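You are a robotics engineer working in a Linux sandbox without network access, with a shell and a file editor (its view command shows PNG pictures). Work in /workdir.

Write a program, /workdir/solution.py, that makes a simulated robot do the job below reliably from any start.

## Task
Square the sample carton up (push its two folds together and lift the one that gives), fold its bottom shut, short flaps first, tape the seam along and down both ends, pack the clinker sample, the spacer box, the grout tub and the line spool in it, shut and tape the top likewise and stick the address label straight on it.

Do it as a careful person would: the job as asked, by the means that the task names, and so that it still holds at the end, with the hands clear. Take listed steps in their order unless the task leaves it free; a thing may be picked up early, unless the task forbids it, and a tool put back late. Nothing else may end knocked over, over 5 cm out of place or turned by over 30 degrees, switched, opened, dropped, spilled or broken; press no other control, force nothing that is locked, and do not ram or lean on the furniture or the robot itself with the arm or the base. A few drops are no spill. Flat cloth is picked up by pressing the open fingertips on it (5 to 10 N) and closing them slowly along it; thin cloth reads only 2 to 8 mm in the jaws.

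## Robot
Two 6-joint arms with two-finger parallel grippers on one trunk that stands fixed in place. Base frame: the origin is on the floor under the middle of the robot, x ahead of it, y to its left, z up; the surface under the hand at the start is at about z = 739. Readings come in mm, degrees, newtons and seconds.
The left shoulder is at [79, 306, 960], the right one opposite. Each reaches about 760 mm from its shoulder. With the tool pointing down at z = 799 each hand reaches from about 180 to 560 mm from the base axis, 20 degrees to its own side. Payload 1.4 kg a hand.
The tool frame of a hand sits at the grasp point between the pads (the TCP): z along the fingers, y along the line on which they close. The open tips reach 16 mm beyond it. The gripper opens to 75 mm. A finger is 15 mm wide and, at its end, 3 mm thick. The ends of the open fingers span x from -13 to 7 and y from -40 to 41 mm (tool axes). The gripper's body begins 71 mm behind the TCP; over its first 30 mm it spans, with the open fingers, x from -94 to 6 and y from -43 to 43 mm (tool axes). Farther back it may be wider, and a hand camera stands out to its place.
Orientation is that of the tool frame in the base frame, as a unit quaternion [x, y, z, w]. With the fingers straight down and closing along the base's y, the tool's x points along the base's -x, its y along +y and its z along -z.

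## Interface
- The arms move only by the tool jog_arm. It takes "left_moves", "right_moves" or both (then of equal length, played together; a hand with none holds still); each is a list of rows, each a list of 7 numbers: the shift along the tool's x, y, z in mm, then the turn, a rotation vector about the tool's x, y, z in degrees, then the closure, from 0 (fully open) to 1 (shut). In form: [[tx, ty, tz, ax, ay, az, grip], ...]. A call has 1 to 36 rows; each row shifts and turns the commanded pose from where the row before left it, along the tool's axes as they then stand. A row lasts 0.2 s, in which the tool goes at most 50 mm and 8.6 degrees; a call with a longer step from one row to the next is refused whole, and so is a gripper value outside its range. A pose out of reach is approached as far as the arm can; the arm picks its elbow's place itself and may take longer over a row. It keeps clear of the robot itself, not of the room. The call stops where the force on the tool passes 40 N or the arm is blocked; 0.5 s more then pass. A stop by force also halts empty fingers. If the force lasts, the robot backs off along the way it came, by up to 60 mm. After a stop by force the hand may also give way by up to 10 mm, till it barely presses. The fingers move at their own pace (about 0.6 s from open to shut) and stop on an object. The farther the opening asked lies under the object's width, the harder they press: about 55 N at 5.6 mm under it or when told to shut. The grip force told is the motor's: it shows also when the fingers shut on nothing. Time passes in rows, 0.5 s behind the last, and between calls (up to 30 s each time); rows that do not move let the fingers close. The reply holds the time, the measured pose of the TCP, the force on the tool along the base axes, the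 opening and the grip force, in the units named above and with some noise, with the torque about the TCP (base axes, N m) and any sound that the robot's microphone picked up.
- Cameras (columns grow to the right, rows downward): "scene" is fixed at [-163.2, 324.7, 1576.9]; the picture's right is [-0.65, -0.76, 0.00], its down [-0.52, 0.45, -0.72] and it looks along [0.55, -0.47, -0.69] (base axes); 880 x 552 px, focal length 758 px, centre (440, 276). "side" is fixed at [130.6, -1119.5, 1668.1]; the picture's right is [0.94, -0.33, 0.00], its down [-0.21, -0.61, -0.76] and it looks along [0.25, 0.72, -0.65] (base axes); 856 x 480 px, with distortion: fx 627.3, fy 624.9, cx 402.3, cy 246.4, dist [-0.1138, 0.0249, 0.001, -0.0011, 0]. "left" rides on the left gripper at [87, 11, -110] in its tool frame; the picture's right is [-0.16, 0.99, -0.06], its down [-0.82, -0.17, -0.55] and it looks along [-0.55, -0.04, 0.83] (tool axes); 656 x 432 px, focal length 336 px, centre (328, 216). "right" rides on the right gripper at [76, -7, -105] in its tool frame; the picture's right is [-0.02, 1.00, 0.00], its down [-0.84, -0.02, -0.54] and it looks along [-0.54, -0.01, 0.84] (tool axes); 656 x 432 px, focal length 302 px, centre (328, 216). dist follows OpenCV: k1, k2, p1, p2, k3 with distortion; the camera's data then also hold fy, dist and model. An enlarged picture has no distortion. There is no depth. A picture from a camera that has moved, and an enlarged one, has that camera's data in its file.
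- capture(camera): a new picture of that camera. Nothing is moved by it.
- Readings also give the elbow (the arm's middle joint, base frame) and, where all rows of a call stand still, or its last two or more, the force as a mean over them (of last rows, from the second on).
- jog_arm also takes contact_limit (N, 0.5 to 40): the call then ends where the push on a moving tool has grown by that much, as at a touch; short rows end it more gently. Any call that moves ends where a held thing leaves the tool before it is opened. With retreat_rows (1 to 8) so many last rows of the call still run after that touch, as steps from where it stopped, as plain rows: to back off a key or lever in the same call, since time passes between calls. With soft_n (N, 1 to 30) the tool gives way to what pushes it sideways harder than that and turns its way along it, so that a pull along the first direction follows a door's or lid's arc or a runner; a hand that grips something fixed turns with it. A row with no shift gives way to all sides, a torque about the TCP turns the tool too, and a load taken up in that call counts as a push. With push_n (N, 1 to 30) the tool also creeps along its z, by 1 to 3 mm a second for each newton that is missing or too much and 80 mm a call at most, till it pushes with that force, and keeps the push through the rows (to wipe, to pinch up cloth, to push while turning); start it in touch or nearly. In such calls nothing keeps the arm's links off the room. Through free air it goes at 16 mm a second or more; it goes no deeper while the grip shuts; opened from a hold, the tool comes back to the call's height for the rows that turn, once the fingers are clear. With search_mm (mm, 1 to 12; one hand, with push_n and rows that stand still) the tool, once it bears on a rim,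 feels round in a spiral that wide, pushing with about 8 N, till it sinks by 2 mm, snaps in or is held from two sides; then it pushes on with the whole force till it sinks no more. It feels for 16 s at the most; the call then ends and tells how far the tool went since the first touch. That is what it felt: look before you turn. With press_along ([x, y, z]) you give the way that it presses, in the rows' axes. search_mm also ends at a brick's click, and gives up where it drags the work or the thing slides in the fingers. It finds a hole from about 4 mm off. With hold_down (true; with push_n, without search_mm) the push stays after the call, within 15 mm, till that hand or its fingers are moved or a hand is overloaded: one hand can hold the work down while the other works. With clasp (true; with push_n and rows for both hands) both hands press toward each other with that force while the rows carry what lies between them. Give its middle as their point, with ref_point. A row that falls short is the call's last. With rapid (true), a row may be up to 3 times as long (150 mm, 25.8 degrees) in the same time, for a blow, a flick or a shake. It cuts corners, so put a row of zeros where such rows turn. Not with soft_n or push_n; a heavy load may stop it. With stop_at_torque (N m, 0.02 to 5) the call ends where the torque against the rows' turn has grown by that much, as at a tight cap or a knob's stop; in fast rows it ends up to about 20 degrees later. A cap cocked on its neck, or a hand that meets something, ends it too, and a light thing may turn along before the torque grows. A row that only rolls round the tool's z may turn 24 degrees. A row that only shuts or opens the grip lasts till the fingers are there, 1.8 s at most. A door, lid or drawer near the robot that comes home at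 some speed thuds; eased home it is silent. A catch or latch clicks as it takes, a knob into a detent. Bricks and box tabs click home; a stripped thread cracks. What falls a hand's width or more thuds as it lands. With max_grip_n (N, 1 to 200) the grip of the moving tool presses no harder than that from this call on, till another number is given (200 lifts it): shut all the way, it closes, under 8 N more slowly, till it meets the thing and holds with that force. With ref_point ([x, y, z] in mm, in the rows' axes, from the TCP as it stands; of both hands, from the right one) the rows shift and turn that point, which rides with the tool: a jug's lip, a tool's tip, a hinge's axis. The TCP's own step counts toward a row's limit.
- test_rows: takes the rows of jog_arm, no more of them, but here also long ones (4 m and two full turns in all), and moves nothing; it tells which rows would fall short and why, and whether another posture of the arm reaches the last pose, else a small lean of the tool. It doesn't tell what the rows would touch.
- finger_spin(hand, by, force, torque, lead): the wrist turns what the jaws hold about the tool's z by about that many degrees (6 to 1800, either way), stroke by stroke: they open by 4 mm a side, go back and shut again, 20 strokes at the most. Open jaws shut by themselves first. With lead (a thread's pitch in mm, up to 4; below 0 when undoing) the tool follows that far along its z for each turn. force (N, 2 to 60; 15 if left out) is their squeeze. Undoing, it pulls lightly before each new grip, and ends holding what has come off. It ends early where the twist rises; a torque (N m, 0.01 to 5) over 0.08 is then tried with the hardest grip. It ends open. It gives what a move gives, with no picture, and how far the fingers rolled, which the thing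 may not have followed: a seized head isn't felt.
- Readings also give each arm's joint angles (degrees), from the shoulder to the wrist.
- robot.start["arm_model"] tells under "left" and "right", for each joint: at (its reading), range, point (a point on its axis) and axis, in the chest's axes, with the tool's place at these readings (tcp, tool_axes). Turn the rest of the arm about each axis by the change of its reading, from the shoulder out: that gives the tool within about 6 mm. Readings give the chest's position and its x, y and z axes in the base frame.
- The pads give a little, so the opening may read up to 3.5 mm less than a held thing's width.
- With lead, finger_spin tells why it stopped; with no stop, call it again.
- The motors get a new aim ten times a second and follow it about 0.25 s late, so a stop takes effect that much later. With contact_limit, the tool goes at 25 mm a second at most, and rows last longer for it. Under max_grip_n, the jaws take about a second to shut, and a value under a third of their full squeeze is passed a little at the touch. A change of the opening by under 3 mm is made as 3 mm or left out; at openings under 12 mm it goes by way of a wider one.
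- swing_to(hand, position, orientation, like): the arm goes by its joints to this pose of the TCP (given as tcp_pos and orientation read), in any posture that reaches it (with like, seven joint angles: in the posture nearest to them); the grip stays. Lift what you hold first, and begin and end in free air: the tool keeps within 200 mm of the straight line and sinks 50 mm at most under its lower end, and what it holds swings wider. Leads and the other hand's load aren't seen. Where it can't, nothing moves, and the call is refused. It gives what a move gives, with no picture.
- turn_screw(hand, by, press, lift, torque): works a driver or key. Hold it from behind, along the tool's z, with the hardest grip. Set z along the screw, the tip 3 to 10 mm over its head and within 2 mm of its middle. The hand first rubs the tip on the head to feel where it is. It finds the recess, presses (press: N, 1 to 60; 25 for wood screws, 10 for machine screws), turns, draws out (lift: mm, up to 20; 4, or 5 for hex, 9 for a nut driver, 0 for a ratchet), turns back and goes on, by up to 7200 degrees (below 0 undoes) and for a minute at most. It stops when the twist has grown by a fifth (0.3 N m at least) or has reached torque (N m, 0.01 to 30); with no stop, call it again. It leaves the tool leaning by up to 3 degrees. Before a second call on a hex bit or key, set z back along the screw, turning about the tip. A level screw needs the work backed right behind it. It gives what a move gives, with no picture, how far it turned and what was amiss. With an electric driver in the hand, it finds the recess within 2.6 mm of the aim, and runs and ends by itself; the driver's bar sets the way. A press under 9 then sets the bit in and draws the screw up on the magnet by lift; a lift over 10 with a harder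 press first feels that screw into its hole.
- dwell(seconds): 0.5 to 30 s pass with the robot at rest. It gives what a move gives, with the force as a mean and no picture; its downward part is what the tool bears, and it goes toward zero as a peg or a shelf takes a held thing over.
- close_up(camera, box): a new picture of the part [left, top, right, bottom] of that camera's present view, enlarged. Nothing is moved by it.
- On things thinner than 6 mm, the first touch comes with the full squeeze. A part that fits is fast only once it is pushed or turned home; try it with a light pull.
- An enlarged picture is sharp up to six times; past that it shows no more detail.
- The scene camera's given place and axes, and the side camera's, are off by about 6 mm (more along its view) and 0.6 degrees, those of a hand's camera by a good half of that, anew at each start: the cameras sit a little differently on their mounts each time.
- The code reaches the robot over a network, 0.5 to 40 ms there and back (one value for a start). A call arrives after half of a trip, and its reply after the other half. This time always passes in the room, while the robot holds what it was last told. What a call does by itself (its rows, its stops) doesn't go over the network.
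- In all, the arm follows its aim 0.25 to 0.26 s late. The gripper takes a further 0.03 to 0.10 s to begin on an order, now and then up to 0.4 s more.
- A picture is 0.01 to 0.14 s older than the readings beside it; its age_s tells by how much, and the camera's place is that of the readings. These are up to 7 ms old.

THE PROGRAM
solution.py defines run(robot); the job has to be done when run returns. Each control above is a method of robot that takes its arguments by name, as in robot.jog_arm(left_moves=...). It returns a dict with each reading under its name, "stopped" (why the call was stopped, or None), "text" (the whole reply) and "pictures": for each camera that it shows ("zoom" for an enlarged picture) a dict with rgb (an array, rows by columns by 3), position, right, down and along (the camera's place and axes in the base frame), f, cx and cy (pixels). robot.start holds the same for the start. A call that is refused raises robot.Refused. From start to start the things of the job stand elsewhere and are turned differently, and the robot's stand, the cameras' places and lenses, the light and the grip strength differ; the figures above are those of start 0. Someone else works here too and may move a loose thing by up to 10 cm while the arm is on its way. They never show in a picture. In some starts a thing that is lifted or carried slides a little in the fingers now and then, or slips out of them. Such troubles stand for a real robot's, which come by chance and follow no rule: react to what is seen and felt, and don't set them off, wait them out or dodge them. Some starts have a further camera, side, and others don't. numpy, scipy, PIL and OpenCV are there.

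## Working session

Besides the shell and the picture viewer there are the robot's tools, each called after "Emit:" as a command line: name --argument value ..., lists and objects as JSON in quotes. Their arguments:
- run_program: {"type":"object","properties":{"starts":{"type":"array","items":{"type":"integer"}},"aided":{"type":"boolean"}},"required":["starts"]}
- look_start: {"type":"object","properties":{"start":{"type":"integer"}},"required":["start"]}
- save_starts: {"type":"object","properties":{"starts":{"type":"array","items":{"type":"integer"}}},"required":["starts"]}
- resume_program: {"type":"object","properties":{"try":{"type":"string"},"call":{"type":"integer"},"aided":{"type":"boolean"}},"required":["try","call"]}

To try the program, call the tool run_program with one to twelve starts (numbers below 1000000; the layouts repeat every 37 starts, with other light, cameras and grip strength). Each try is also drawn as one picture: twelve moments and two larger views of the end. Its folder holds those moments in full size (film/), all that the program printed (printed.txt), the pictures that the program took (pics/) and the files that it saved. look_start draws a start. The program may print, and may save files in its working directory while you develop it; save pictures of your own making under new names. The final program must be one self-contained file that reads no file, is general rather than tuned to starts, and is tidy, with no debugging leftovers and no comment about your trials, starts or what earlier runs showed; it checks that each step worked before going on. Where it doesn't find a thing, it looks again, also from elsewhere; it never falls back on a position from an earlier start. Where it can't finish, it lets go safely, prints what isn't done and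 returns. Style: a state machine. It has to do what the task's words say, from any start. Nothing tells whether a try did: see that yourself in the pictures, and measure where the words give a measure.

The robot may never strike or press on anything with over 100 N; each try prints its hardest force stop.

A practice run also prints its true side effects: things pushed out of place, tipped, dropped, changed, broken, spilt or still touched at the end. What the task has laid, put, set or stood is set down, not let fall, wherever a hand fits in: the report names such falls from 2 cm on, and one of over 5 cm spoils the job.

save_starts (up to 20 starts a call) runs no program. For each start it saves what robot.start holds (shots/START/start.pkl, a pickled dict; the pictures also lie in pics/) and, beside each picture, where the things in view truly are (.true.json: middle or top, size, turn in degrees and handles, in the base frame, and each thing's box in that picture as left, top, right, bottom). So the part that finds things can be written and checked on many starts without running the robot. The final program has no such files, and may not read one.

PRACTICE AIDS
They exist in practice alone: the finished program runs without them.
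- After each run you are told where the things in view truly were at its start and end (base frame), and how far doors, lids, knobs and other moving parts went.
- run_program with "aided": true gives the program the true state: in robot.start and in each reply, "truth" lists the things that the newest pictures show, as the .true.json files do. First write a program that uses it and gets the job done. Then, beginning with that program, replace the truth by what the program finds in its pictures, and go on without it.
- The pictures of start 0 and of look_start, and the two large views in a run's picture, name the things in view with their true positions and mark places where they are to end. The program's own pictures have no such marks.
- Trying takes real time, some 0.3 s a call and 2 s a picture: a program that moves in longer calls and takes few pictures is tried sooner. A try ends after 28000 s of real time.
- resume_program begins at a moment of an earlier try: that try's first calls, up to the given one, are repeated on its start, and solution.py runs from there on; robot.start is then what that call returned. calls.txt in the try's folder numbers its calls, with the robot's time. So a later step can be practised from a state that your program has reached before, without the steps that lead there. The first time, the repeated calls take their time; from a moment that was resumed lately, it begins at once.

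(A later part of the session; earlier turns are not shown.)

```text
truly, at the start (base frame, mm): sample carton middle [491.0, -177.0, 750.0], turned -91.0 degrees; clinker sample middle [323.0, 209.0, 760.0], turned -66.0 degrees; sample carton inside top [446.0, -176.0, 831.0], turned -91.0 degrees; spacer box middle [331.0, 61.0, 765.0], turned 113.0 degrees; grout tub middle [419.0, 5.0, 767.0], turned -176.0 degrees; line spool middle [427.0, 152.0, 765.0], turned -72.0 degrees; address label middle [567.0, 73.0, 823.0], turned -70.0 degrees; sample carton left bottom flap middle [404.0, -145.0, 756.0], turned to 0.0 degrees (shut 90.0, open 0.0); sample carton front bottom flap middle [399.0, -175.0, 750.0], turned to 0.0 degrees (shut 90.0, open 0.0); sample carton back bottom flap middle [397.0, -335.0, 759.0], turned to 0.0 degrees (shut 90.0, open 0.0); sample carton left wall middle [491.0, -146.0, 756.0], turned to 2.0 degrees (shut 90.0, open 0.0); sample carton right bottom flap middle [400.0, -365.0, 753.0], turned to -0.0 degrees (shut 90.0, open 0.0); sample carton back wall middle [488.0, -336.0, 759.0], turned to 178.0 degrees (shut 90.0, open 0.0); sample carton right wall middle [488.0, -367.0, 753.0], turned to 2.0 degrees (shut 90.0, open 0.0); crayon pack middle [501.0, 240.0, 758.0], turned 1.0 degrees; sample carton left top flap middle [579.0, -148.0, 756.0], turned to 0.0 degrees (shut 90.0, open 0.0)
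truly, at the end (base frame, mm): sample carton middle [538.0, -180.0, 800.0], turned -56.0 degrees; clinker sample middle [436.0, -215.0, 766.0], turned 123.0 degrees; sample carton inside top [470.0, -226.0, 756.0], turned -56.0 degrees; spacer box middle [502.0, -201.0, 772.0], turned -55.0 degrees; grout tub middle [490.0, -282.0, 774.0], turned -127.0 degrees; line spool middle [460.0, -135.0, 772.0], turned 19.0 degrees; address label middle [436.0, -245.0, 853.0], turned -146.0 degrees; sample carton back wall middle [399.0, -267.0, 800.0], turned to 87.8 degrees (shut 90.0, open 0.0); sample carton back top flap middle [433.0, -244.0, 851.0], turned to 90.2 degrees (shut 90.0, open 0.0); crayon pack middle [501.0, 240.0, 758.0], turned 1.0 degrees; sample carton right top flap middle [510.0, -282.0, 847.0], turned to 89.9 degrees (shut 90.0, open 0.0); red tape gun middle [515.0, -619.0, 777.0], turned 26.0 degrees; sample carton back bottom flap middle [433.0, -244.0, 750.0], turned to 90.0 degrees (shut 90.0, open 0.0); sample carton right wall middle [531.0, -316.0, 800.0], turned to 92.2 degrees (shut 90.0, open 0.0); sample carton left top flap middle [427.0, -166.0, 847.0], turned to 89.9 degrees (shut 90.0, open 0.0); sample carton right bottom flap middle [510.0, -282.0, 753.0], turned to 89.7 degrees (shut 90.0, open 0.0)
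truly, parts that move: sample carton left bottom flap turns from 90 (shut) to 0 (open) degrees: 0 at the start, -0.6 to 126.8 on the way, 89.7 at the end; sample carton front bottom flap turns from 90 (shut) to 0 (open) degrees: 0 at the start, -21.5 to 90.3 on the way, 90 at the end; sample carton back bottom flap turns from 90 (shut) to 0 (open) degrees: 0 at the start, -20.9 to 90.3 on the way, 90 at the end; sample carton left wall turns from 90 (shut) to 0 (open) degrees: 2 at the start, 2 to 135 on the way, 92.2 at the end; sample carton right bottom flap turns from 90 (shut) to 0 (open) degrees: -0 at the start, -1.2 to 126.5 on the way, 89.7 at the end; sample carton back wall turns from 90 (shut) to 0 (open) degrees: 178 at the start, 45 to 178 on the way, 87.8 at the end; sample carton right wall turns from 90 (shut) to 0 (open) degrees: 2 at the start, 2 to 135 on the way, 92.2 at the end; sample carton left top flap turns from 90 (shut) to 0 (open) degrees: 0 at the start, -2.8 to 121.6 on the way, 89.9 at the end
Trouble in trying to square the carton up: the right fingertip slid down the wall
Trouble in trying to shut and tape the bottom: the right hand cannot reach [ 453. -575.   93.]
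The carton is packed, taped and labelled.

start 305: the program ran to its end; ended at 1733 s after 1508 calls; force stops 0; side effects: none; picture: runs/118_start305/film.png
truly, at the start (base frame, mm): sample carton middle [509.0, -81.0, 732.0], turned -82.0 degrees; clinker sample middle [296.0, 51.0, 744.0], turned -109.0 degrees; sample carton inside top [464.0, -86.0, 814.0], turned -82.0 degrees; spacer box middle [412.0, 55.0, 747.0], turned 90.0 degrees; grout tub middle [392.0, 218.0, 750.0], turned -121.0 degrees; line spool middle [292.0, 308.0, 748.0], turned -2.0 degrees; address label middle [529.0, 172.0, 806.0], turned -83.0 degrees; sample carton left bottom flap middle [418.0, -62.0, 739.0], turned to 0.0 degrees (shut 90.0, open 0.0); sample carton front bottom flap middle [418.0, -93.0, 732.0], turned to 0.0 degrees (shut 90.0, open 0.0); label feeder middle [555.0, 175.0, 768.0], turned -83.0 degrees; sample carton back bottom flap middle [439.0, -251.0, 742.0], turned to 0.0 degrees (shut 90.0, open 0.0); sample carton left wall middle [505.0, -51.0, 739.0], turned to 2.0 degrees (shut 90.0, open 0.0); crayon pack middle [464.0, 387.0, 742.0], turned -23.0 degrees; sample carton right bottom flap middle [447.0, -280.0, 735.0], turned to -0.0 degrees (shut 90.0, open 0.0); sample carton back wall middle [530.0, -239.0, 742.0], turned to 178.0 degrees (shut 90.0, open 0.0); sample carton left top flap middle [591.0, -39.0, 739.0], turned to 0.0 degrees (shut 90.0, open 0.0)
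truly, at the end (base frame, mm): sample carton middle [540.0, -182.0, 783.0], turned -56.0 degrees; clinker sample middle [435.0, -221.0, 751.0], turned -57.0 degrees; sample carton inside top [473.0, -228.0, 738.0], turned -56.0 degrees; spacer box middle [508.0, -211.0, 752.0], turned 124.0 degrees; grout tub middle [501.0, -297.0, 758.0], turned -177.0 degrees; line spool middle [468.0, -146.0, 756.0], turned 19.0 degrees; address label middle [437.0, -249.0, 836.0], turned -147.0 degrees; crayon pack middle [464.0, 387.0, 742.0], turned -23.0 degrees; sample carton back wall middle [403.0, -270.0, 783.0], turned to 88.4 degrees (shut 90.0, open 0.0); sample carton back top flap middle [436.0, -247.0, 834.0], turned to 90.2 degrees (shut 90.0, open 0.0); sample carton right top flap middle [513.0, -284.0, 830.0], turned to 89.9 degrees (shut 90.0, open 0.0); red tape gun middle [531.0, -446.0, 760.0], turned 50.0 degrees; sample carton back bottom flap middle [436.0, -247.0, 732.0], turned to 90.0 degrees (shut 90.0, open 0.0); spare tape roll middle [524.0, -654.0, 754.0], turned -47.0 degrees; sample carton right wall middle [535.0, -318.0, 783.0], turned to 91.6 degrees (shut 90.0, open 0.0); label feeder middle [555.0, 175.0, 768.0], turned -83.0 degrees
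truly, parts that move: sample carton left bottom flap turns from 90 (shut) to 0 (open) degrees: 0 at the start, 0 to 128.4 on the way, 89.7 at the end; sample carton front bottom flap turns from 90 (shut) to 0 (open) degrees: 0 at the start, -21.3 to 90.3 on the way, 90 at the end; sample carton back bottom flap turns from 90 (shut) to 0 (open) degrees: 0 at the start, -20.7 to 90.3 on the way, 90 at the end; sample carton left wall turns from 90 (shut) to 0 (open) degrees: 2 at the start, 2 to 135 on the way, 91.6 at the end; sample carton right bottom flap turns from 90 (shut) to 0 (open) degrees: -0 at the start, -0.8 to 126.5 on the way, 89.7 at the end; sample carton back wall turns from 90 (shut) to 0 (open) degrees: 178 at the start, 45 to 178 on the way, 88.4 at the end; sample carton left top flap turns from 90 (shut) to 0 (open) degrees: 0 at the start, -3.3 to 120.7 on the way, 89.9 at the end; sample carton right top flap turns from 90 (shut) to 0 (open) degrees: -0 at the start, -0 to 118.9 on the way, 89.9 at the end
Trouble in trying to pack the spacer box: something is in the way of the spacer box
Trouble in trying to pack the spacer box: stopped in row 29 (right hand): the held thing left the tool; the commanded pose is now the measured one
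The carton is packed, taped and labelled.

start 306: the program ran to its end; ended at 1885 s after 1592 calls; force stops 0; side effects: none; picture: runs/118_start306/film.png
truly, at the start (base frame, mm): sample carton middle [472.0, -97.0, 751.0], turned -98.0 degrees; clinker sample middle [367.0, 250.0, 763.0], turned -42.0 degrees; sample carton inside top [428.0, -92.0, 833.0], turned -98.0 degrees; spacer box middle [301.0, 75.0, 766.0], turned 179.0 degrees; grout tub middle [533.0, 246.0, 770.0], turned 175.0 degrees; line spool middle [276.0, 165.0, 768.0], turned 136.0 degrees; address label middle [497.0, 136.0, 825.0], turned -85.0 degrees; sample carton front bottom flap middle [382.0, -85.0, 751.0], turned to 0.0 degrees (shut 90.0, open 0.0); sample carton left bottom flap middle [390.0, -56.0, 758.0], turned to 0.0 degrees (shut 90.0, open 0.0); sample carton back bottom flap middle [361.0, -244.0, 761.0], turned to 0.0 degrees (shut 90.0, open 0.0); crayon pack middle [472.0, 350.0, 761.0], turned 11.0 degrees; sample carton right bottom flap middle [361.0, -274.0, 754.0], turned to -0.0 degrees (shut 90.0, open 0.0); sample carton left wall middle [476.0, -67.0, 758.0], turned to 2.0 degrees (shut 90.0, open 0.0); sample carton back wall middle [451.0, -256.0, 761.0], turned to 178.0 degrees (shut 90.0, open 0.0); sample carton right wall middle [447.0, -286.0, 754.0], turned to 2.0 degrees (shut 90.0, open 0.0); sample carton left top flap middle [563.0, -79.0, 758.0], turned to 0.0 degrees (shut 90.0, open 0.0)
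truly, at the end (base frame, mm): sample carton middle [535.0, -184.0, 802.0], turned -57.0 degrees; clinker sample middle [430.0, -222.0, 770.0], turned -59.0 degrees; sample carton inside top [467.0, -229.0, 757.0], turned -57.0 degrees; spacer box middle [500.0, -208.0, 773.0], turned -56.0 degrees; grout tub middle [497.0, -297.0, 777.0], turned 55.0 degrees; line spool middle [454.0, -142.0, 775.0], turned -85.0 degrees; address label middle [431.0, -247.0, 855.0], turned -148.0 degrees; crayon pack middle [472.0, 350.0, 761.0], turned 11.0 degrees; red tape gun middle [447.0, -519.0, 779.0], turned -39.0 degrees; sample carton back wall middle [397.0, -271.0, 802.0], turned to 88.8 degrees (shut 90.0, open 0.0); sample carton back top flap middle [431.0, -249.0, 853.0], turned to 90.2 degrees (shut 90.0, open 0.0); spare tape roll middle [449.0, -688.0, 774.0], turned -89.0 degrees; sample carton right top flap middle [506.0, -287.0, 849.0], turned to 89.9 degrees (shut 90.0, open 0.0); sample carton back bottom flap middle [431.0, -249.0, 751.0], turned to 90.0 degrees (shut 90.0, open 0.0); sample carton right wall middle [527.0, -321.0, 802.0], turned to 91.2 degrees (shut 90.0, open 0.0); sample carton left top flap middle [426.0, -169.0, 849.0], turned to 89.9 degrees (shut 90.0, open 0.0)
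truly, parts that move: sample carton front bottom flap turns from 90 (shut) to 0 (open) degrees: 0 at the start, -21.6 to 90.3 on the way, 90 at the end; sample carton left bottom flap turns from 90 (shut) to 0 (open) degrees: 0 at the start, 0 to 127.7 on the way, 89.7 at the end; sample carton back bottom flap turns from 90 (shut) to 0 (open) degrees: 0 at the start, -20.6 to 90.3 on the way, 90 at the end; sample carton right bottom flap turns from 90 (shut) to 0 (open) degrees: -0 at the start, -0.1 to 125.3 on the way, 89.7 at the end; sample carton left wall turns from 90 (shut) to 0 (open) degrees: 2 at the start, 2 to 135 on the way, 91.2 at the end; sample carton back wall turns from 90 (shut) to 0 (open) degrees: 178 at the start, 45 to 178 on the way, 88.8 at the end; sample carton right wall turns from 90 (shut) to 0 (open) degrees: 2 at the start, 2 to 135 on the way, 91.2 at the end; sample carton left top flap turns from 90 (shut) to 0 (open) degrees: 0 at the start, 0 to 123.9 on the way, 89.9 at the end
The carton is packed, taped and labelled.

start 307: the program ran to its end; ended at 1834 s after 1612 calls; force stops 0; side effects: none; picture: runs/118_start307/film.png
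truly, at the start (base frame, mm): clinker sample middle [379.0, -92.0, 761.0], turned 147.0 degrees; sample carton inside top [438.0, -308.0, 832.0], turned -115.0 degrees; spacer box middle [494.0, -112.0, 766.0], turned -123.0 degrees; grout tub middle [387.0, 4.0, 768.0], turned 99.0 degrees; line spool middle [494.0, -2.0, 767.0], turned 144.0 degrees; address label middle [598.0, -109.0, 824.0], turned -98.0 degrees; sample carton front bottom flap middle [396.0, -288.0, 751.0], turned to 0.0 degrees (shut 90.0, open 0.0); sample carton left bottom flap middle [412.0, -263.0, 757.0], turned to 0.0 degrees (shut 90.0, open 0.0); sample carton back bottom flap middle [327.0, -433.0, 760.0], turned to 0.0 degrees (shut 90.0, open 0.0); sample carton right bottom flap middle [318.0, -462.0, 753.0], turned to -0.0 degrees (shut 90.0, open 0.0); sample carton left wall middle [491.0, -300.0, 757.0], turned to 2.0 degrees (shut 90.0, open 0.0); sample carton back wall middle [410.0, -472.0, 760.0], turned to 178.0 degrees (shut 90.0, open 0.0); sample carton right wall middle [397.0, -499.0, 753.0], turned to 2.0 degrees (shut 90.0, open 0.0); sample carton left top flap middle [570.0, -337.0, 757.0], turned to 0.0 degrees (shut 90.0, open 0.0); sample carton front top flap middle [561.0, -366.0, 751.0], turned to 0.0 degrees (shut 90.0, open 0.0); sample carton back top flap middle [492.0, -511.0, 760.0], turned to 0.0 degrees (shut 90.0, open 0.0)
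truly, at the end (base frame, mm): sample carton middle [510.0, -209.0, 801.0], turned -59.0 degrees; clinker sample middle [410.0, -238.0, 768.0], turned -64.0 degrees; sample carton inside top [441.0, -252.0, 757.0], turned -59.0 degrees; spacer box middle [473.0, -240.0, 773.0], turned -62.0 degrees; grout tub middle [461.0, -316.0, 775.0], turned 38.0 degrees; line spool middle [434.0, -160.0, 774.0], turned -96.0 degrees; address label middle [404.0, -270.0, 854.0], turned -148.0 degrees; sample carton back wall middle [368.0, -289.0, 801.0], turned to 87.8 degrees (shut 90.0, open 0.0); sample carton back top flap middle [402.0, -268.0, 852.0], turned to 90.2 degrees (shut 90.0, open 0.0); sample carton right top flap middle [477.0, -309.0, 848.0], turned to 89.9 degrees (shut 90.0, open 0.0); sample carton right wall middle [497.0, -345.0, 801.0], turned to 92.2 degrees (shut 90.0, open 0.0); sample carton back bottom flap middle [402.0, -268.0, 751.0], turned to 90.0 degrees (shut 90.0, open 0.0); sample carton left top flap middle [401.0, -189.0, 848.0], turned to 89.9 degrees (shut 90.0, open 0.0); sample carton front top flap middle [476.0, -231.0, 852.0], turned to 90.2 degrees (shut 90.0, open 0.0); red tape gun middle [470.0, -708.0, 778.0], turned -18.0 degrees; sample carton left wall middle [381.0, -154.0, 801.0], turned to 92.2 degrees (shut 90.0, open 0.0)
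truly, parts that move: sample carton front bottom flap turns from 90 (shut) to 0 (open) degrees: 0 at the start, -21.2 to 90.3 on the way, 90 at the end; sample carton left bottom flap turns from 90 (shut) to 0 (open) degrees: 0 at the start, -1.4 to 126.5 on the way, 89.7 at the end; sample carton back bottom flap turns from 90 (shut) to 0 (open) degrees: 0 at the start, -21 to 90.3 on the way, 90 at the end; sample carton right bottom flap turns from 90 (shut) to 0 (open) degrees: -0 at the start, -0.2 to 125.6 on the way, 89.7 at the end; sample carton left wall turns from 90 (shut) to 0 (open) degrees: 2 at the start, 2 to 135 on the way, 92.2 at the end; sample carton back wall turns from 90 (shut) to 0 (open) degrees: 178 at the start, 45 to 178 on the way, 87.8 at the end; sample carton right wall turns from 90 (shut) to 0 (open) degrees: 2 at the start, 2 to 135 on the way, 92.2 at the end; sample carton left top flap turns from 90 (shut) to 0 (open) degrees: 0 at the start, 0 to 122.9 on the way, 89.9 at the end
Trouble in trying to square the carton up: stopped in row 7 (left hand): the held thing left the tool; the commanded pose is now the measured one
The carton is packed, taped and labelled.
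```

```bash
cd /workdir; ls runs/118_start301; grep -n "left the tool" runs/118_start301/calls.txt | head; wc -l runs/118_start301/calls.txt; grep -n "no free way" -B40 -A25 src/d_rig.py | sed -n 1,200p
```

```text
calls.txt
film
film.png
pics
printed.txt
solution.py
918 runs/118_start301/calls.txt
142-    def choose(self, ways, purpose, width=0, beside=()):
143-        """The first way (name of a leg: its targets) of working on the carton that the arm can take well.
144-
145-        Beside are targets that the other hand has to go through while this one presses.
146-        """
147-        blocks = self.rig.obstacles("backdrop", CARTON)
148-
149-        def score(legs):
150-            margin = self.margin(whole(legs), blocks, width)
151-            if beside and margin > -3:
152-                margin = min(margin, ball_clearance(self.sweep(legs["press"], width), self.other.sweep(beside)) - 4)
153-            if beside and margin > -3 and self.rig.arms_meet(self, legs["press"][-1:], beside):
154-                margin = -math.inf
155-            return margin
156-
157-        return choose(ways, score, purpose)
158-
159-    def sweep(self, targets, width=None):
160-        """The balls that the arm fills at all of these targets."""
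161-        return np.vstack(self.chain.balls([self.chain.solve(as_aim(target).tool)[0] for target in targets], self.shape(width)))
162-
163-    def free_room(self, berth, joints):
164-        """Room around the arm, with so many times the berth given to the other one; the wrist has to stay ahead of the foot."""
165-        apart = ball_clearance(self.chain.balls(joints, self.shape()), self.other.body())
166-        return np.min([self.clearance(joints), apart / berth, self.chain.outreach(joints) - 10], axis=0)
167-
168-    def travel(self, target, jaws=None, step=35.0):
169-        """Go to a pose round all known obstacles; a swing on the spot then rids the command of the rows' summed errors."""
170-        tool = as_aim(target).tool
171-        if jaws is not None:
172-            self.jaws = jaws
173-        self.lead = np.clip(self.lead, -self.FRICTION, self.FRICTION)
174-        for margin, berth in ((30, 1.8), (30, 3), (12, 3.5), (12, 7), (12, 1)):
175-            ends = (self.chain.solve(end)[0] for end in (self.aim.tool, tool))
176-            way = route(self.chain, *ends, functools.partial(self.free_room, berth), margin)
177-            if way is not None:
178-                with contextlib.suppress(Hindrance):
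179-                    self.move(*self.chain.forward(way[:-1]), tool, step=step)
180-                    break
181-        else:
182:            raise Trouble(f"the {self.side} hand finds no free way to {tool[:3, 3].round()}")
183-        with contextlib.suppress(Trouble):
184-            self.rig.call("swing_to", hand=self.side, position=self.command[:3, 3].tolist(),
185-                          orientation=Rotation.from_matrix(self.command[:3, :3]).as_quat().tolist(),
186-                          like=np.insert(self.joints, 2, 0).tolist())
187-
188-    def reach(self, targets, jaws):
189-        """Travel to the first target and go on straight, coming to rest exactly on the last."""
190-        self.travel(targets[0], jaws)
191-        self.move(*targets[1:], step=12)
192-        self.settle()
193-
194-    def leave(self, targets, step=12):
195-        """Draw back from the carton, and make sure that it does not come along."""
196-        self.move(*targets, step=step, hold=1)
197-        if gap(self.tool, self.aim.tool)[0] > 14:
198-            raise Trouble(f"the {self.side} hand is caught")
199-
200-    def back_off(self):
201-        """Stop pressing, let go of a flap and draw back into free air."""
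202-        self.move(self.tool, step=10)
203-        if self.jaws == 0 and self.width > 1.2 and not len(self.load):
204-            self.grip(24, hold=2)
205-        ways = [shifted(self.aim.tool, up * Z - back * self.aim.tool[:3, 2])
206-                for back, up in ((60, 20), (45, 45), (0, 70), (60, 0), (25, 10), (0, 25))]
207-        if self.clearance(self.joints) < 25:
```

View /workdir/runs/118_start301/film.png

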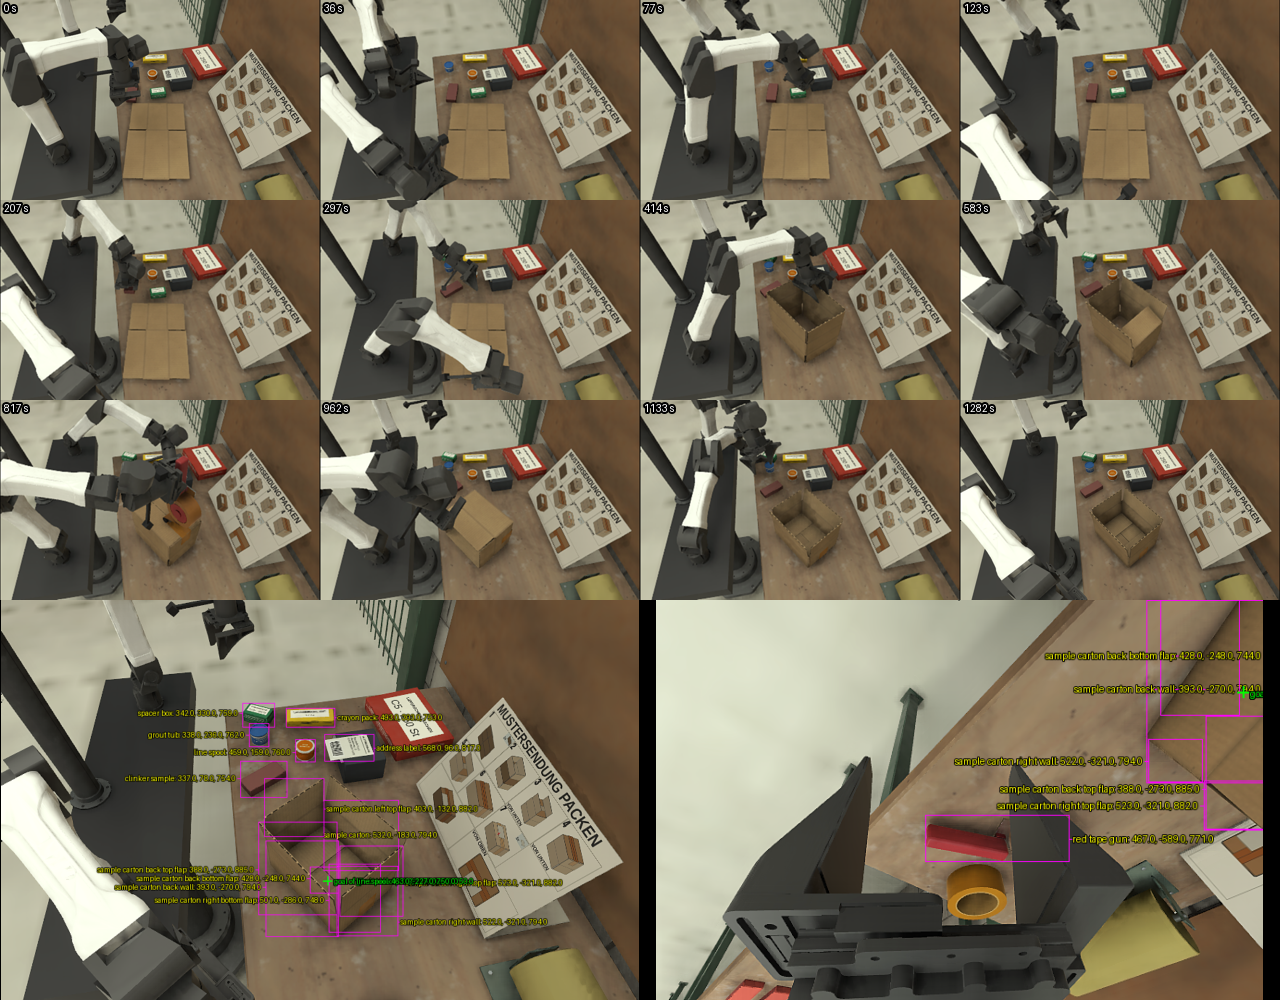

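```bash
cd /workdir && awk '{print substr($0,1,150)}' runs/118_start301/calls.txt | sed -n 835,918p; ls runs/118_start301/pics | tail -30
```

```text
835 1067.9 s jog_arm
836 1068.7 s swing_to
837 1068.7 s capture
838 1068.8 s close_up
839 1068.8 s close_up
840 1068.9 s capture
841 1068.9 s test_rows
842 1070.3 s jog_arm
843 1070.3 s test_rows
844 1071.8 s jog_arm
845 1071.8 s test_rows
846 1072.9 s jog_arm
847 1072.9 s test_rows
848 1073.8 s jog_arm
849 1073.8 s test_rows
850 1076.6 s jog_arm
851 1076.6 s test_rows
852 1080.1 s jog_arm
853 1080.1 s test_rows
854 1081.4 s jog_arm
855 1081.4 s test_rows
856 1082.2 s jog_arm
857 1082.2 s capture
858 1082.2 s close_up
859 1082.3 s close_up
860 1083.4 s test_rows
861 1091.1 s jog_arm
862 1091.2 s test_rows
863 1092.3 s jog_arm
864 1093.0 s swing_to
865 1111.2 s test_rows
866 1112.4 s jog_arm
867 1112.5 s test_rows
868 1113.2 s jog_arm
869 1113.2 s test_rows
870 1114.0 s jog_arm
871 1114.7 s swing_to
872 1132.7 s test_rows
873 1133.4 s jog_arm
874 1133.4 s test_rows
875 1134.4 s jog_arm
876 1134.4 s test_rows
877 1135.1 s jog_arm
878 1135.9 s swing_to
879 1154.3 s test_rows
880 1155.0 s jog_arm
881 1155.0 s test_rows
882 1155.8 s jog_arm
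883 1155.8 s test_rows
884 1156.6 s jog_arm
885 1157.3 s swing_to
886 1177.7 s test_rows
887 1178.5 s jog_arm
888 1178.5 s test_rows
889 1179.3 s jog_arm
890 1179.3 s test_rows
891 1180.2 s jog_arm
892 1180.9 s swing_to
893 1200.6 s test_rows
894 1201.4 s jog_arm
895 1201.4 s test_rows
896 1202.1 s jog_arm
897 1202.6 s test_rows
898 1204.9 s jog_arm
899 1205.7 s swing_to
900 1230.1 s test_rows
901 1230.8 s jog_arm
902 1230.8 s test_rows
903 1231.6 s jog_arm
904 1231.6 s test_rows
905 1232.4 s jog_arm
906 1233.1 s swing_to
907 1257.2 s test_rows
908 1257.9 s jog_arm
909 1258.0 s test_rows
910 1258.7 s jog_arm
911 1259.7 s test_rows
912 1267.4 s jog_arm
913 1268.1 s swing_to
914 1269.2 s test_rows
915 1277.0 s jog_arm
916 1277.0 s test_rows
917 1281.7 s jog_arm
918 1282.5 s swing_to
841_left.json
841_left.png
842_right.json
842_right.png
843_zoom.json
843_zoom.png
844_zoom.json
844_zoom.png
877_left.json
877_left.png
878_right.json
878_right.png
879_zoom.json
879_zoom.png
880_zoom.json
880_zoom.png
890_right.json
890_right.png
891_zoom.json
891_zoom.png
892_zoom.json
892_zoom.png
893_right.json
893_right.png
910_right.json
910_right.png
911_zoom.json
911_zoom.png
912_zoom.json
912_zoom.png
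```

```bash
cd /workdir && grep -n "def recover" -A75 src/k_job.py
```

```text
84:    def recover(self):
85-        """Free the hands and see how things stand; an item that keeps making trouble has to wait for the others."""
86-        self.let_go()
87-        if self.to_do[0] == "find the things":
88-            return self.survey
89-        carton = self.inspect(shift=14, turn=6, corner=8 * (not self.scene.carton.sealed), flaps=3, rivals=self.rivals)
90-        self.rivals = []
91-        if carton.corner < 8:
92-            self.scene.note(CARTON, carton.place)
93-            self.find_flat_carton()
94-        if self.to_do[0].startswith("shut") and not carton.lying and not self.strip:
95-            self.scene.read_flaps()
96-        if self.to_do[0].startswith("pack") and self.count(self.recover) % 2 == 0:
97-            self.to_do.sort(key=lambda step, stuck=self.to_do[0]: (not step.startswith("pack"), step == stuck))
98-        return self.decide
99-
100-    # ---- shared moves
101-
102-    def let_go(self):
103-        for hand in self.rig.hands[::-1]:
104-            hand.back_off()
105-        if self.porter.under_way:
106-            self.porter.break_off()
107-
108-    def astray(self):
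109-        """Whether the carton is too far off the work place; with its long flaps down, only once that may have made trouble."""
110-        carton = self.scene.carton
111-        miss = carton.place - self.work_place
112-        matters = carton.flaps[2:].min() < 45 or self.count(self.recover) > 0
113-        return matters and max(norm(miss[:2]) / 9, abs(miss[2]) / 2) > 1 + 0.3 * self.count(self.realign, 8)
114-
115-    def watch(self, hand):
116-        """Stand by, looking at the carton."""
117-        post = self.scene.viewpoint(hand, self.scene.carton.frame[:3, 3], *((420, 50) if hand is self.right else (540, 0)))
118-        hand.travel(post, None if len(hand.load) else 75)
119-
120-    def inspect(self, **doubts):
121-        for hand in self.rig.hands:
122-            self.watch(hand)
123-        self.right.move(self.right.aim)
124-        return self.follow(**doubts)
125-
126-    def follow(self, **doubts):
127-        if not self.scene.track(**doubts):
128-            raise Trouble("the carton is not as expected")
129-        return self.scene.carton
130-
131-    def find_flat_carton(self):
132-        for hand in self.rig.hands:
133-            self.watch(hand)
134-        return self.scene.locate(CARTON, self.right)
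135-
136-    def park(self, name, keep_out, suits=None):
137-        """Bring an item to the free place nearest to where both hands reach, of those that suit."""
138-        upright, grips = Carton(*self.work_place, False, False).blocks(), handling(name, self.scene.places[name]).grips
139-
140-        def stays_in_reach(place):
141-            return any(self.porter.pick_up(hand, name, grip, place, upright)[2] > 3 for grip in grips[::2] for hand in self.rig.hands)
142-
143-        spots = sorted(itertools.product(range(240, 600, 15), range(-160, 440, 15)), key=lambda spot: norm(spot - HAND_OVER))
144-        places = ((*spot, yaw) for spot in spots for yaw in KINDS[name].yaws[::3])
145-        goals = list(itertools.islice(filter(suits or stays_in_reach, self.porter.free_places(name, places, keep_out)), 0, 24, 3))
146-        if not goals:
147-            raise Trouble(f"there is no room to set the {name} aside")
148-        hand = self.porter.bring(name, self.rig.hands, Site(goals))
149-        self.scene.locate(name, hand)
150-        hand.travel(REST[hand.side])
151-
152-    def shift_gun(self, places):
153-        """Bring the gun to one of some places, or at least nearer if it has fallen where it cannot be taken up."""
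154-        if self.porter.beyond_grasp(GUN, [self.right]):
155-            self.porter.haul(GUN, [self.right])
156-        elif goals := list(itertools.islice(places, 30)):
157-            self.porter.bring(GUN, [self.right], Site(goals))
158-            self.scene.locate(GUN, self.right)
159-        else:
```

```bash
cd /workdir && sed -n 1,142p src/d_rig.py; sed -n 200,330p src/d_rig.py
```

```text
# ---------------------------------------------------------------- motion

Aim = collections.namedtuple("Aim", "tool give")


def as_aim(target):
    return target if isinstance(target, Aim) else Aim(target, np.zeros(6))


def whole(legs):
    return [aim for leg in legs.values() for aim in leg]


class Hand:
    """One arm. Its targets are true tool poses, or aims that also exert a force."""

    FRICTION = vec(0.15, 0.3, 0.22, 0.2, 0.27, 0.25)

    def __init__(self, rig, side, start):
        self.rig, self.side, self.way = rig, side, 1 if side == "left" else -1
        self.model, self.chain = (Chain(start["arm_model"][side], vec(*start["chest position"])) for _ in range(2))
        self.chain.base = pose(-BENCH_HEIGHT * Z)
        self.take(start)
        self.camera = inverse(self.read) @ camera_pose(start["pictures"][side])
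        self.mount = np.eye(4)
        self.jaws = self.width
        self.load, self.weight, self.load_centre = np.zeros((0, 4)), 0.0, np.zeros(3)
        self.start_from_here()

    def take(self, reply):
        self.read = pose(reply[self.side + "_tcp_pos"], Rotation.from_quat(reply[self.side + "_orientation"]).as_matrix())
        self.joints = np.array(reply[self.side + "_joint angles"])[Chain.USED]
        self.force = np.array(reply.get(self.side + "_mean force", reply[self.side + "_wrist_force"]))
        self.width = reply[self.side + "_gripper_width"]

    def start_from_here(self):
        self.command, self.aim, self.lead = self.read, Aim(self.tool, -self.sag(self.tool)), np.zeros(6)

    def carry(self, balls=(), weight=0.0, centre=(0, 0, 0)):
        """Tell what the hand holds: its balls, its weight and where that acts, in the tool frame."""
        tool, give = self.aim.tool, self.aim.give + self.sag(self.aim.tool)
        self.load, self.weight, self.load_centre = np.reshape(balls, (-1, 4)), weight, centre
        self.aim = Aim(tool, give - self.sag(tool))

    def sag(self, tool):
        return self.pushing(tool, apply(tool, self.load_centre), self.weight * Z).give if self.weight else np.zeros(6)

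    @property
    def other(self):
        return self.rig.right if self is self.rig.left else self.rig.left

    @property
    def tool(self):
        """Where the tool truly is."""
        return self.chain.forward(self.joints + self.chain.droop(self.joints))

    def bearing(self, point):
        """The heading from the arm's foot to a point."""
        return heading(point - apply(self.chain.base, self.chain.foot))

    def shape(self, width=None):
        lens = self.camera[:3, 3] - 7 * self.camera[:3, 2]
        width = max(self.width, self.jaws) if width is None else width
        return np.vstack([[(*lens, 17)], string_of_balls(lens, vec(5, 0, -115), 7, 8)[2:], hand_balls(round(width)), self.load])

    def body(self):
        return self.chain.balls(self.joints, self.shape())

    def pushing(self, tool, point, force):
        return Aim(tool, self.chain.give(self.chain.solve(tool)[0], point, force))

    def lag(self, spot, way):
        """How far a spot of the hand stays behind its aim along a way, and the force that would take it there."""
        point = apply(self.aim.tool, spot)
        distance = (point - apply(self.tool, spot)) @ way
        return distance, distance / (1000 * np.radians(self.pushing(self.aim.tool, point, way).give) ** 2 @ Chain.STIFFNESS)

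    def readings_for(self, tool):
        joints, spare = self.chain.solve(tool)
        if spare < -8:
            raise Trouble(f"the {self.side} hand cannot reach {tool[:3, 3].round()}")
        return joints - self.chain.droop(joints)

    def command_for(self, joints, aim):
        low, high = self.model.range.T
        joints = joints + aim.give + self.sag(aim.tool)
        return self.model.forward(np.clip(joints, np.maximum(low + 1, vec(-180, -180, 22, -180, 0, -180)), high - 1))

    def rows_to(self, aim, count):
        """Rows (command, aim, lead) to an aim; each joint is led on by as much as its friction holds it back."""
        start, out = self.aim, []
        before = self.readings_for(start.tool)
        for share in np.linspace(0, 1, count + 1)[1:]:
            self.aim = Aim(blend(start.tool, aim.tool, share), start.give + share * (aim.give - start.give))
            joints = self.readings_for(self.aim.tool)
            self.lead = np.clip(self.lead + joints - before,
                                np.minimum(self.lead, -self.FRICTION), np.maximum(self.lead, self.FRICTION))
            out.append((self.command_for(joints + self.lead, self.aim), self.aim, self.lead))
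            before = joints
        return out

    def steps(self, commands):
        """The robot's rows that lead through these commands."""
        steps = [inverse(a) @ b for a, b in zip([self.command, *commands], commands)]
        return [np.round([*step[:3, 3], *turn_of(step), np.clip(1 - self.jaws / 75, 0, 1)], 7).tolist() for step in steps]

    def move(self, *targets, **how):
        return self.rig.move({self: targets}, **how)

    def settle(self):
        """In free air, take out the error that friction has left."""
        for gain in (1.0, 0.8):
            error = gap(self.tool, self.aim.tool)[0]
            if error < 1.8:
                break
            self.lead = self.lead + gain * min(1, 10 / error) * (self.readings_for(self.aim.tool) - self.joints)
            self.move(self.aim, hold=1)

    def grip(self, width, force=200.0, hold=1):
        self.jaws = width
        return self.move(self.aim, hold=hold, max_grip_n=force)

    def clearance(self, joints, blocks=None, width=None):
        """Room around the arm in one posture or a stack of them."""
        balls = self.chain.balls(joints, self.shape(width))
        return np.minimum(block_clearance(balls, self.rig.obstacles() if blocks is None else blocks),
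                          block_clearance(balls[..., :-3, :], trunk(self.chain.base)) - 15)

    def margin(self, targets, blocks=None, width=None):
        """How well the arm can take all these poses: its least room in mm, a degree to a joint's end counting as 3."""
        postures, least = [], math.inf
        for target in targets:
            joints, spare = self.chain.solve(as_aim(target).tool)
            if spare < 0:
                return spare - 100
            postures.append(joints)
            least = min(least, 3 * spare)
        return min(least, self.clearance(np.array(postures), blocks, width).min())

    def choose(self, ways, purpose, width=0, beside=()):
    def back_off(self):
        """Stop pressing, let go of a flap and draw back into free air."""
        self.move(self.tool, step=10)
        if self.jaws == 0 and self.width > 1.2 and not len(self.load):
            self.grip(24, hold=2)
        ways = [shifted(self.aim.tool, up * Z - back * self.aim.tool[:3, 2])
                for back, up in ((60, 20), (45, 45), (0, 70), (60, 0), (25, 10), (0, 25))]
        if self.clearance(self.joints) < 25:
            self.move(choose(ways, lambda way: self.margin([way]), "draw back", least=-60), step=10)


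class Rig:
    """Both arms, the cameras and the things (name: blocks) that the arms have to keep off."""

    def __init__(self, robot):
        self.robot = robot
        self.left, self.right = self.hands = [Hand(self, side, robot.start) for side in SIDES]
        self.fixed = {name: View(name, picture, shifted(camera_pose(picture), -BENCH_HEIGHT * Z), [])
                      for name, picture in robot.start["pictures"].items() if name not in SIDES}
        self.things = {}

    def obstacles(self, *but):
        return [block for name, blocks in self.things.items() if name not in but for block in blocks]

    def call(self, control, **arguments):
        try:
            reply = getattr(self.robot, control)(**arguments)
        except self.robot.Refused as refusal:
            raise Trouble(f"{control} was refused: {refusal}") from None
        for hand in self.hands:
            if hand.side + "_tcp_pos" in reply:
                hand.take(reply)
        return reply

    def move(self, paths, step=35.0, turn=7.0, hold=0, **options):
        """Lead one hand or both (hand: targets) straight from target to target, in step; tell what was heard."""
        before = {hand: (hand.aim, hand.lead) for hand in paths}
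        rows = {hand: [] for hand in paths}
        try:
            for targets in zip(*paths.values()):
                aims = dict(zip(paths, map(as_aim, targets)))
                gaps = [gap(*(hand.command_for(hand.readings_for(a.tool), a) for a in (hand.aim, aim)))
                        for hand, aim in aims.items()]
                count = max(1, *(math.ceil(max(way / step, angle / turn)) for way, angle in gaps))
                for hand, aim in aims.items():
                    rows[hand] += hand.rows_to(aim, count)
        finally:
            for hand in paths:
                hand.aim, hand.lead = before[hand]
        rows = {hand: part + part[-1:] * hold for hand, part in rows.items()}
        return "".join(self.jog({hand: part[first:first + 36] for hand, part in rows.items()}, options)
                       for first in range(0, len(rows[hand]), 36))

    def arms_meet(self, hand, first, then):
        """Whether the arms would meet if a hand went through some targets and the other one then through its own."""
        paths = {hand: first + first[-1:] * len(then), hand.other: [hand.other.aim] * len(first) + then}
        moves = {hand.side + "_moves": hand.steps([hand.command_for(hand.readings_for(aim.tool), aim) for aim in path])
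                 for hand, path in paths.items()}
        return "other arm" in self.call("test_rows", **moves)["text"]

    def jog(self, rows, options):
        moves = {hand.side + "_moves": hand.steps([row[0] for row in part]) for hand, part in rows.items()}
        verdict = self.call("test_rows", **moves)["text"]
        if "fall short" in verdict:
            raise Hindrance(verdict)
        reply = self.call("jog_arm", **moves, **options)
        stop = reply["stopped"] or next((key for key in reply if "out of reach" in key), None)
        for hand, part in rows.items():
            hand.command, hand.aim, hand.lead = part[-1]
            if stop:
                hand.start_from_here()
        if stop:
            raise Trouble(stop)
        return str(reply.get("heard", ""))

    def view_of(self, camera, picture):
        if camera in SIDES:
            hand = self.hands[SIDES.index(camera)]
            correction = hand.tool @ hand.mount @ inverse(hand.model.forward(hand.joints))
        else:
            correction = self.fixed[camera].frame @ inverse(self.fixed[camera].told)
        return View(camera, picture, correction @ camera_pose(picture), [hand.body() for hand in self.hands])

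    def see(self, camera):
        return self.view_of(camera, self.call("capture", camera=camera)["pictures"][camera])

    def close_ups(self, centre, radius):
        """Enlarged pictures of a ball of space from the fixed cameras."""
        views = []
        for camera, whole in self.fixed.items():
            middle, reach, size = whole.project(centre), radius / whole.scale(centre), whole.rgb.shape[1::-1]
            box = np.clip([middle - reach, middle + reach], 0, size).astype(int)
            if (box[1] - box[0]).min() > max(16, 0.6 * reach):
                reply = self.call("close_up", camera=camera, box=box.ravel().tolist())
                views.append(self.view_of(camera, reply["pictures"]["zoom"]))
        return views
```

```bash
cd /workdir && sed -n 1,84p src/k_job.py; sed -n 159,330p src/k_job.py
```

```text
# ---------------------------------------------------------------- the job

WORK_PLACES = ((470, -225, 33), (485, -200, 35), (445, -250, 30))
HAND_OVER = vec(340, 20)
SLOTS = {"grout tub": (-12, -74), "line spool": (40, 72), "clinker sample": (-26, 22), "spacer box": (38, -8)}
STEPS = ("find the things", "square the carton up", "shut and tape the bottom", *(f"pack the {name}" for name in SLOTS),
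         "shut and tape the top", "stick the label on", "put the tape gun back")


def swept(frame, xs, ys):
    """Balls that cover a rectangle on the bench."""
    x, y = (np.linspace(low + 20, high - 20, int(high - low) // 30) for low, high in (xs, ys))
    return carried(frame, np.array([(*point, 20, 20) for point in itertools.product(x, y)]))


def work_space(place):
    """The part of the bench that the carton and the hands need at a work place."""
    return np.vstack([swept(placed(*place), (-115, 120), (-150, 150)), swept(placed(*place), (-85, 0), (-230, -150)),
                      swept(placed(*place), (-40, 40), (140, 200))])


class Job:
    """The state machine: each state is a method that does and checks one step and returns the next state."""

    def __init__(self, robot):
        self.rig = Rig(robot)
        self.left, self.right = self.rig.hands
        self.scene = Scene(self.rig)
        self.porter = Porter(self.rig, self.scene)
        self.work_place = self.gun_home = self.squaring = self.fork = self.twist = None
        self.pushes = {form: itertools.cycle(pushes) for form, pushes in PUSHES.items()}
        self.to_do, self.history, self.rivals = list(STEPS), [], []
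        self.flaps_apart, self.strip = False, None

    def run(self):
        state = self.survey
        while self.to_do and self.count(self.recover) < 7 and self.count(state) < 30:
            self.history.append((self.to_do[0], state))
            try:
                state = state()
            except (Trouble, ValueError) as trouble:
                print(f"Trouble in trying to {self.to_do[0]}: {trouble}")
                state = self.recover
        for move in (self.let_go, *(functools.partial(hand.travel, REST[hand.side]) for hand in self.rig.hands)):
            with contextlib.suppress(Trouble):
                move()
        print("Not done: " + "; ".join(self.to_do) if self.to_do else "The carton is packed, taped and labelled.")

    def count(self, state, recent=0):
        """How often a state has been entered for the present step, at all or among some recent states."""
        return self.history[-recent:].count((self.to_do[0], state))

    def step_done(self):
        del self.to_do[0]
        return self.decide

    def decide(self):
        """Choose the state that suits the carton and the next step."""
        carton, step = self.scene.carton, self.to_do[0]
        if self.scene.places[GUN][3]:
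            return self.lay_gun
        if step == "square the carton up":
            return self.clear if carton.corner < 42 else self.step_done()
        if carton.lying:
            return self.stand
        if self.strip:
            return self.check_tape
        if carton.corner < 76 and not carton.sealed and carton.flaps.max() < 20:
            return self.true_up
        if step.startswith(("shut", "pack")) and self.astray():
            return self.realign
        if step.startswith("pack") and not carton.sealed:
            return self.tip_over
        if carton.flaps[:2].min() < 10 and not self.flaps_apart:
            return self.spread
        if step.startswith("shut"):
            return self.ready_gun
        if step == "stick the label on":
            return self.stick_label if len(self.left.load) else self.peel_label
        return self.pack if step.startswith("pack") else self.tidy

    def recover(self):
        else:
            raise Trouble("there is no room for the tape gun")

    # ---- states

    def survey(self):
        views = self.scene.survey()
        for name in KINDS:
            self.scene.find(name, views)
        for name in (CARTON, GUN, FEEDER, *LOADS):
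            if name not in self.rig.things:
                self.scene.locate(name, self.right if name in (CARTON, GUN) else self.left)
        self.scene.review((CARTON, GUN, *LOADS))
        self.gun_home = self.scene.places[GUN][:3]

        def merit(place):
            space = work_space(place)
            footing = apply(inverse(self.scene.edge) @ placed(*place), (-84, END, 0))[0]
            crowd = sum(block_clearance(space, self.rig.things[name]) < 0 for name in (*LOADS, GUN))
            return min(footing + 10, block_clearance(space, self.rig.things[FEEDER]), 20) - 3 * crowd

        self.work_place = max(WORK_PLACES, key=merit)
        return self.step_done()

    def in_the_way(self, space):
        return [name for name in (*LOADS, GUN) if name in self.rig.things and block_clearance(space, self.rig.things[name]) < 5]

    def plan_squaring(self):
        """The plan for the nearest place at which the carton can be opened with the fewest things set aside."""
        here, going = self.scene.carton.place, self.in_the_way(work_space(self.work_place))
        loose = [block for name in (*LOADS, GUN) if name not in going for block in self.rig.things[name]]
        places = sorted(itertools.product(range(425, 540, 20), range(-320, -40, 20), (here[2], *range(-20, 31, 10))),
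                        key=lambda place: norm((place - here) * (1, 1, 2)))
        places, draws = [place for place in places if norm((place - here) * (1, 1, 2)) > 14], self.count(self.draw)
        draws += 3 * (self.scene.carton.corner >= 8)

        def plans():
            for place in [here] * int(here[0] > 405) + places:
                footing = apply(inverse(self.scene.edge) @ placed(*place), [(-50, 110, 0), (-50, -270, 0)])[:, 0].min()
                plan = Squaring(self.rig, place, loose) if footing > (0 if place is here else 12) else None
                if plan and (plan.margin > max(2 - 2 * draws, -3) if place is here else plan.margin > 2 and plan.allows_drawing(here)):
                    yield plan

        return choose(itertools.islice(plans(), 15), lambda plan: -len(set(self.in_the_way(plan.space)) - set(going)),
                      "square the carton up", enough=-draws)

    def clear(self):
        """Set aside what lies where the hands or the carton have to go."""
        self.squaring = self.plan_squaring()
        keep_out = np.vstack([work_space(self.work_place), self.squaring.space])
        crowd = sorted(self.in_the_way(keep_out), key=lambda name: -self.scene.places[name][1])
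        if not crowd:
            return self.square if self.squaring.place is self.scene.carton.place else self.draw
        if crowd[0] == GUN:
            shifts = itertools.product(range(-150, 61, 15), range(-150, 1, 15), range(-30, 31, 15))
            self.shift_gun(self.porter.free_places(GUN, self.scene.places[GUN][:3] + sorted(shifts, key=norm), keep_out))
        else:
            self.park(crowd[0], keep_out)
        return self.clear

    def arrive(self, legs):
        """Bring hands (hand: legs) over the flat carton; tell whether it and the things round it still lie as they did."""
        for hand, way in legs.items():
            hand.travel(way["reach"][0], 0)
        moved = self.scene.carton.corner < 8 and self.scene.review((CARTON, GUN, *LOADS))
        if moved:
            self.find_flat_carton()
        return not moved

    def draw(self):
        """Draw the carton, pressed flat, to the place where it is to be opened."""
        carton, goal = self.scene.carton, self.squaring.place
        legs = self.squaring.drawing(carton.place)
        if not legs:
            raise Trouble("there is no room to draw the carton")
        if not self.arrive(legs):
            return self.clear
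        for hand, way in legs.items():
            hand.move(*way["reach"][1:], step=10)
        self.rig.move({hand: way["draw"] for hand, way in legs.items()}, step=9, hold=2)
        probe(self, 'drawn ' + ''.join(I((h.tool - h.aim.tool)[:3, 3]) for h in legs))
        self.rig.move({hand: way["leave"] for hand, way in legs.items()}, step=10)
        self.scene.note(CARTON, goal)
        if carton.corner >= 8:
            self.rivals = [self.squaring.carton(corner) for corner in (12, 22, 32)]
            return self.recover
        self.find_flat_carton()
        print('  goal', I(goal))
        return self.clear

    def square(self):
        """Push the two folds together, lift the one that gives and lead it so far over that it springs back square."""
        plan, start, offsets = self.squaring, self.scene.carton.corner, []
        if not self.arrive({hand: plan.legs(hand) for hand in self.rig.hands}):
            return self.clear
        for hand in self.rig.hands:
            _, near, on_bench = plan.legs(hand)["reach"]
            hand.move(near, step=15)
            hand.settle()
            hand.move(on_bench.tool, on_bench, step=5, hold=2)
            offsets.append((hand.tool - on_bench.tool)[2, 3] * Z)
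        higher, harder = next(self.pushes["flat" if start < 8 else "half open"])
        near, stop = plan.legs(self.left, offsets[0])["aim"]
        self.left.move(near, step=5)
        self.left.settle()
        self.left.move(stop, hold=1)
        offsets = vec(*offsets) + (self.left.tool - stop.tool)[:3, 3] @ plan.folds[:3, 0] * X + [0 * Z, higher * Z]
        left, right = (plan.legs(hand, offset, harder, start) for hand, offset in zip(self.rig.hands, offsets))
        self.rivals = [plan.carton(corner) for corner in range(2, 93, 15)]
        self.right.move(*right["aim"], step=5)
        height = right["creep"][-1].tool[2, 3]
        for tolerance in np.linspace(0.7, 1.5, 8):
            right = plan.legs(self.right, offsets[1], harder, start)
            self.right.move(*right["creep"], step=5, hold=1)
            error = self.right.tool[2, 3] - height
            print('  creep %.1f' % error)
            if abs(error) < tolerance:
                break
            offsets[1] -= 0.7 * error * Z
        for stop, push in zip(left["open"], right["open"]):
            self.rig.move({self.left: [stop], self.right: [push]}, step=6)
            excess = norm(apply(self.left.tool - self.right.tool, TIP)) - norm(apply(stop.tool - push.tool, TIP))
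            seen_push(self, excess)
            if excess < -30:
                raise Trouble("a fingertip slid off its fold")
        probe(self, 'span %.1f' % excess)
        if excess <= 5:
            self.rig.move({self.left: left["rise"], self.right: right["rise"]}, step=9)
        if excess > 5 or (self.right.aim.tool - self.right.tool)[2, 3] > 20:
            self.rig.move({self.left: left["undo"], self.right: right["undo"]}, step=8)
            raise Trouble("neither fold gave" if excess > 5 else "the right fingertip slid down the wall")
        self.scene.note_carton(plan.carton(90))
        self.left.move(*left["leave"], step=10)
        self.left.travel(REST["left"])
        self.right.move(*right["over"], step=9, hold=20)
        probe(self, 'over')
        self.right.move(*right["leave"], step=9)
        if self.inspect(shift=10, turn=3, corner=8, rivals=self.rivals[3:6]).corner < 42:
            raise Trouble("the carton did not open")
        self.rivals = []
        return self.step_done()

    def stand(self):
        """Pinch the upper flap of the lying carton and roll the carton upright at the work place."""
        carton, space = self.scene.carton, work_space(self.work_place)
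        self.scene.review(LOADS)
        for name in set(self.in_the_way(space)) - {GUN}:
            self.park(name, space)
        upright = Carton(*self.work_place, False, carton.sealed, carton.corner)
        self.rivals = [carton, upright]
        options = {self.right: ((20, 30, 40, 50), (0, 8, 16, 24), (0, 20, -20, 35, -35), (0, 40, -30), (0, 180)),
                   self.left: ((20, 30, 40), (0,), (45, 55), (55,), (0,))}
        ways = ((hand, raising(carton, upright, y, aside, roll, droop, lean))
                for hand in options for droop, lean, aside, y, roll in itertools.product(*options[hand]))

        def score(way):
            hand, path = way
            margin = hand.margin(path[:2], self.rig.obstacles("backdrop"), 75)
            return margin if margin < -3 else min(margin, hand.margin(path[2:], self.rig.obstacles("backdrop", CARTON), 50))

        hand, path = choose(ways, score, "stand the carton up", enough=10)
        hand.other.travel(REST[hand.other.side])
        hand.travel(path[0], 75)
        hand.move(path[1], step=10)
        hand.settle()
        hand.grip(0, 10, hold=5)
        probe(self, 'light')
        hand.move(*path[2:5], step=10)
        self.pinch(hand, widest=15)
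        hand.move(*path[5:-1], step=15, hold=2)
        hand.grip(50, hold=2)
        self.scene.note_carton(upright)
```

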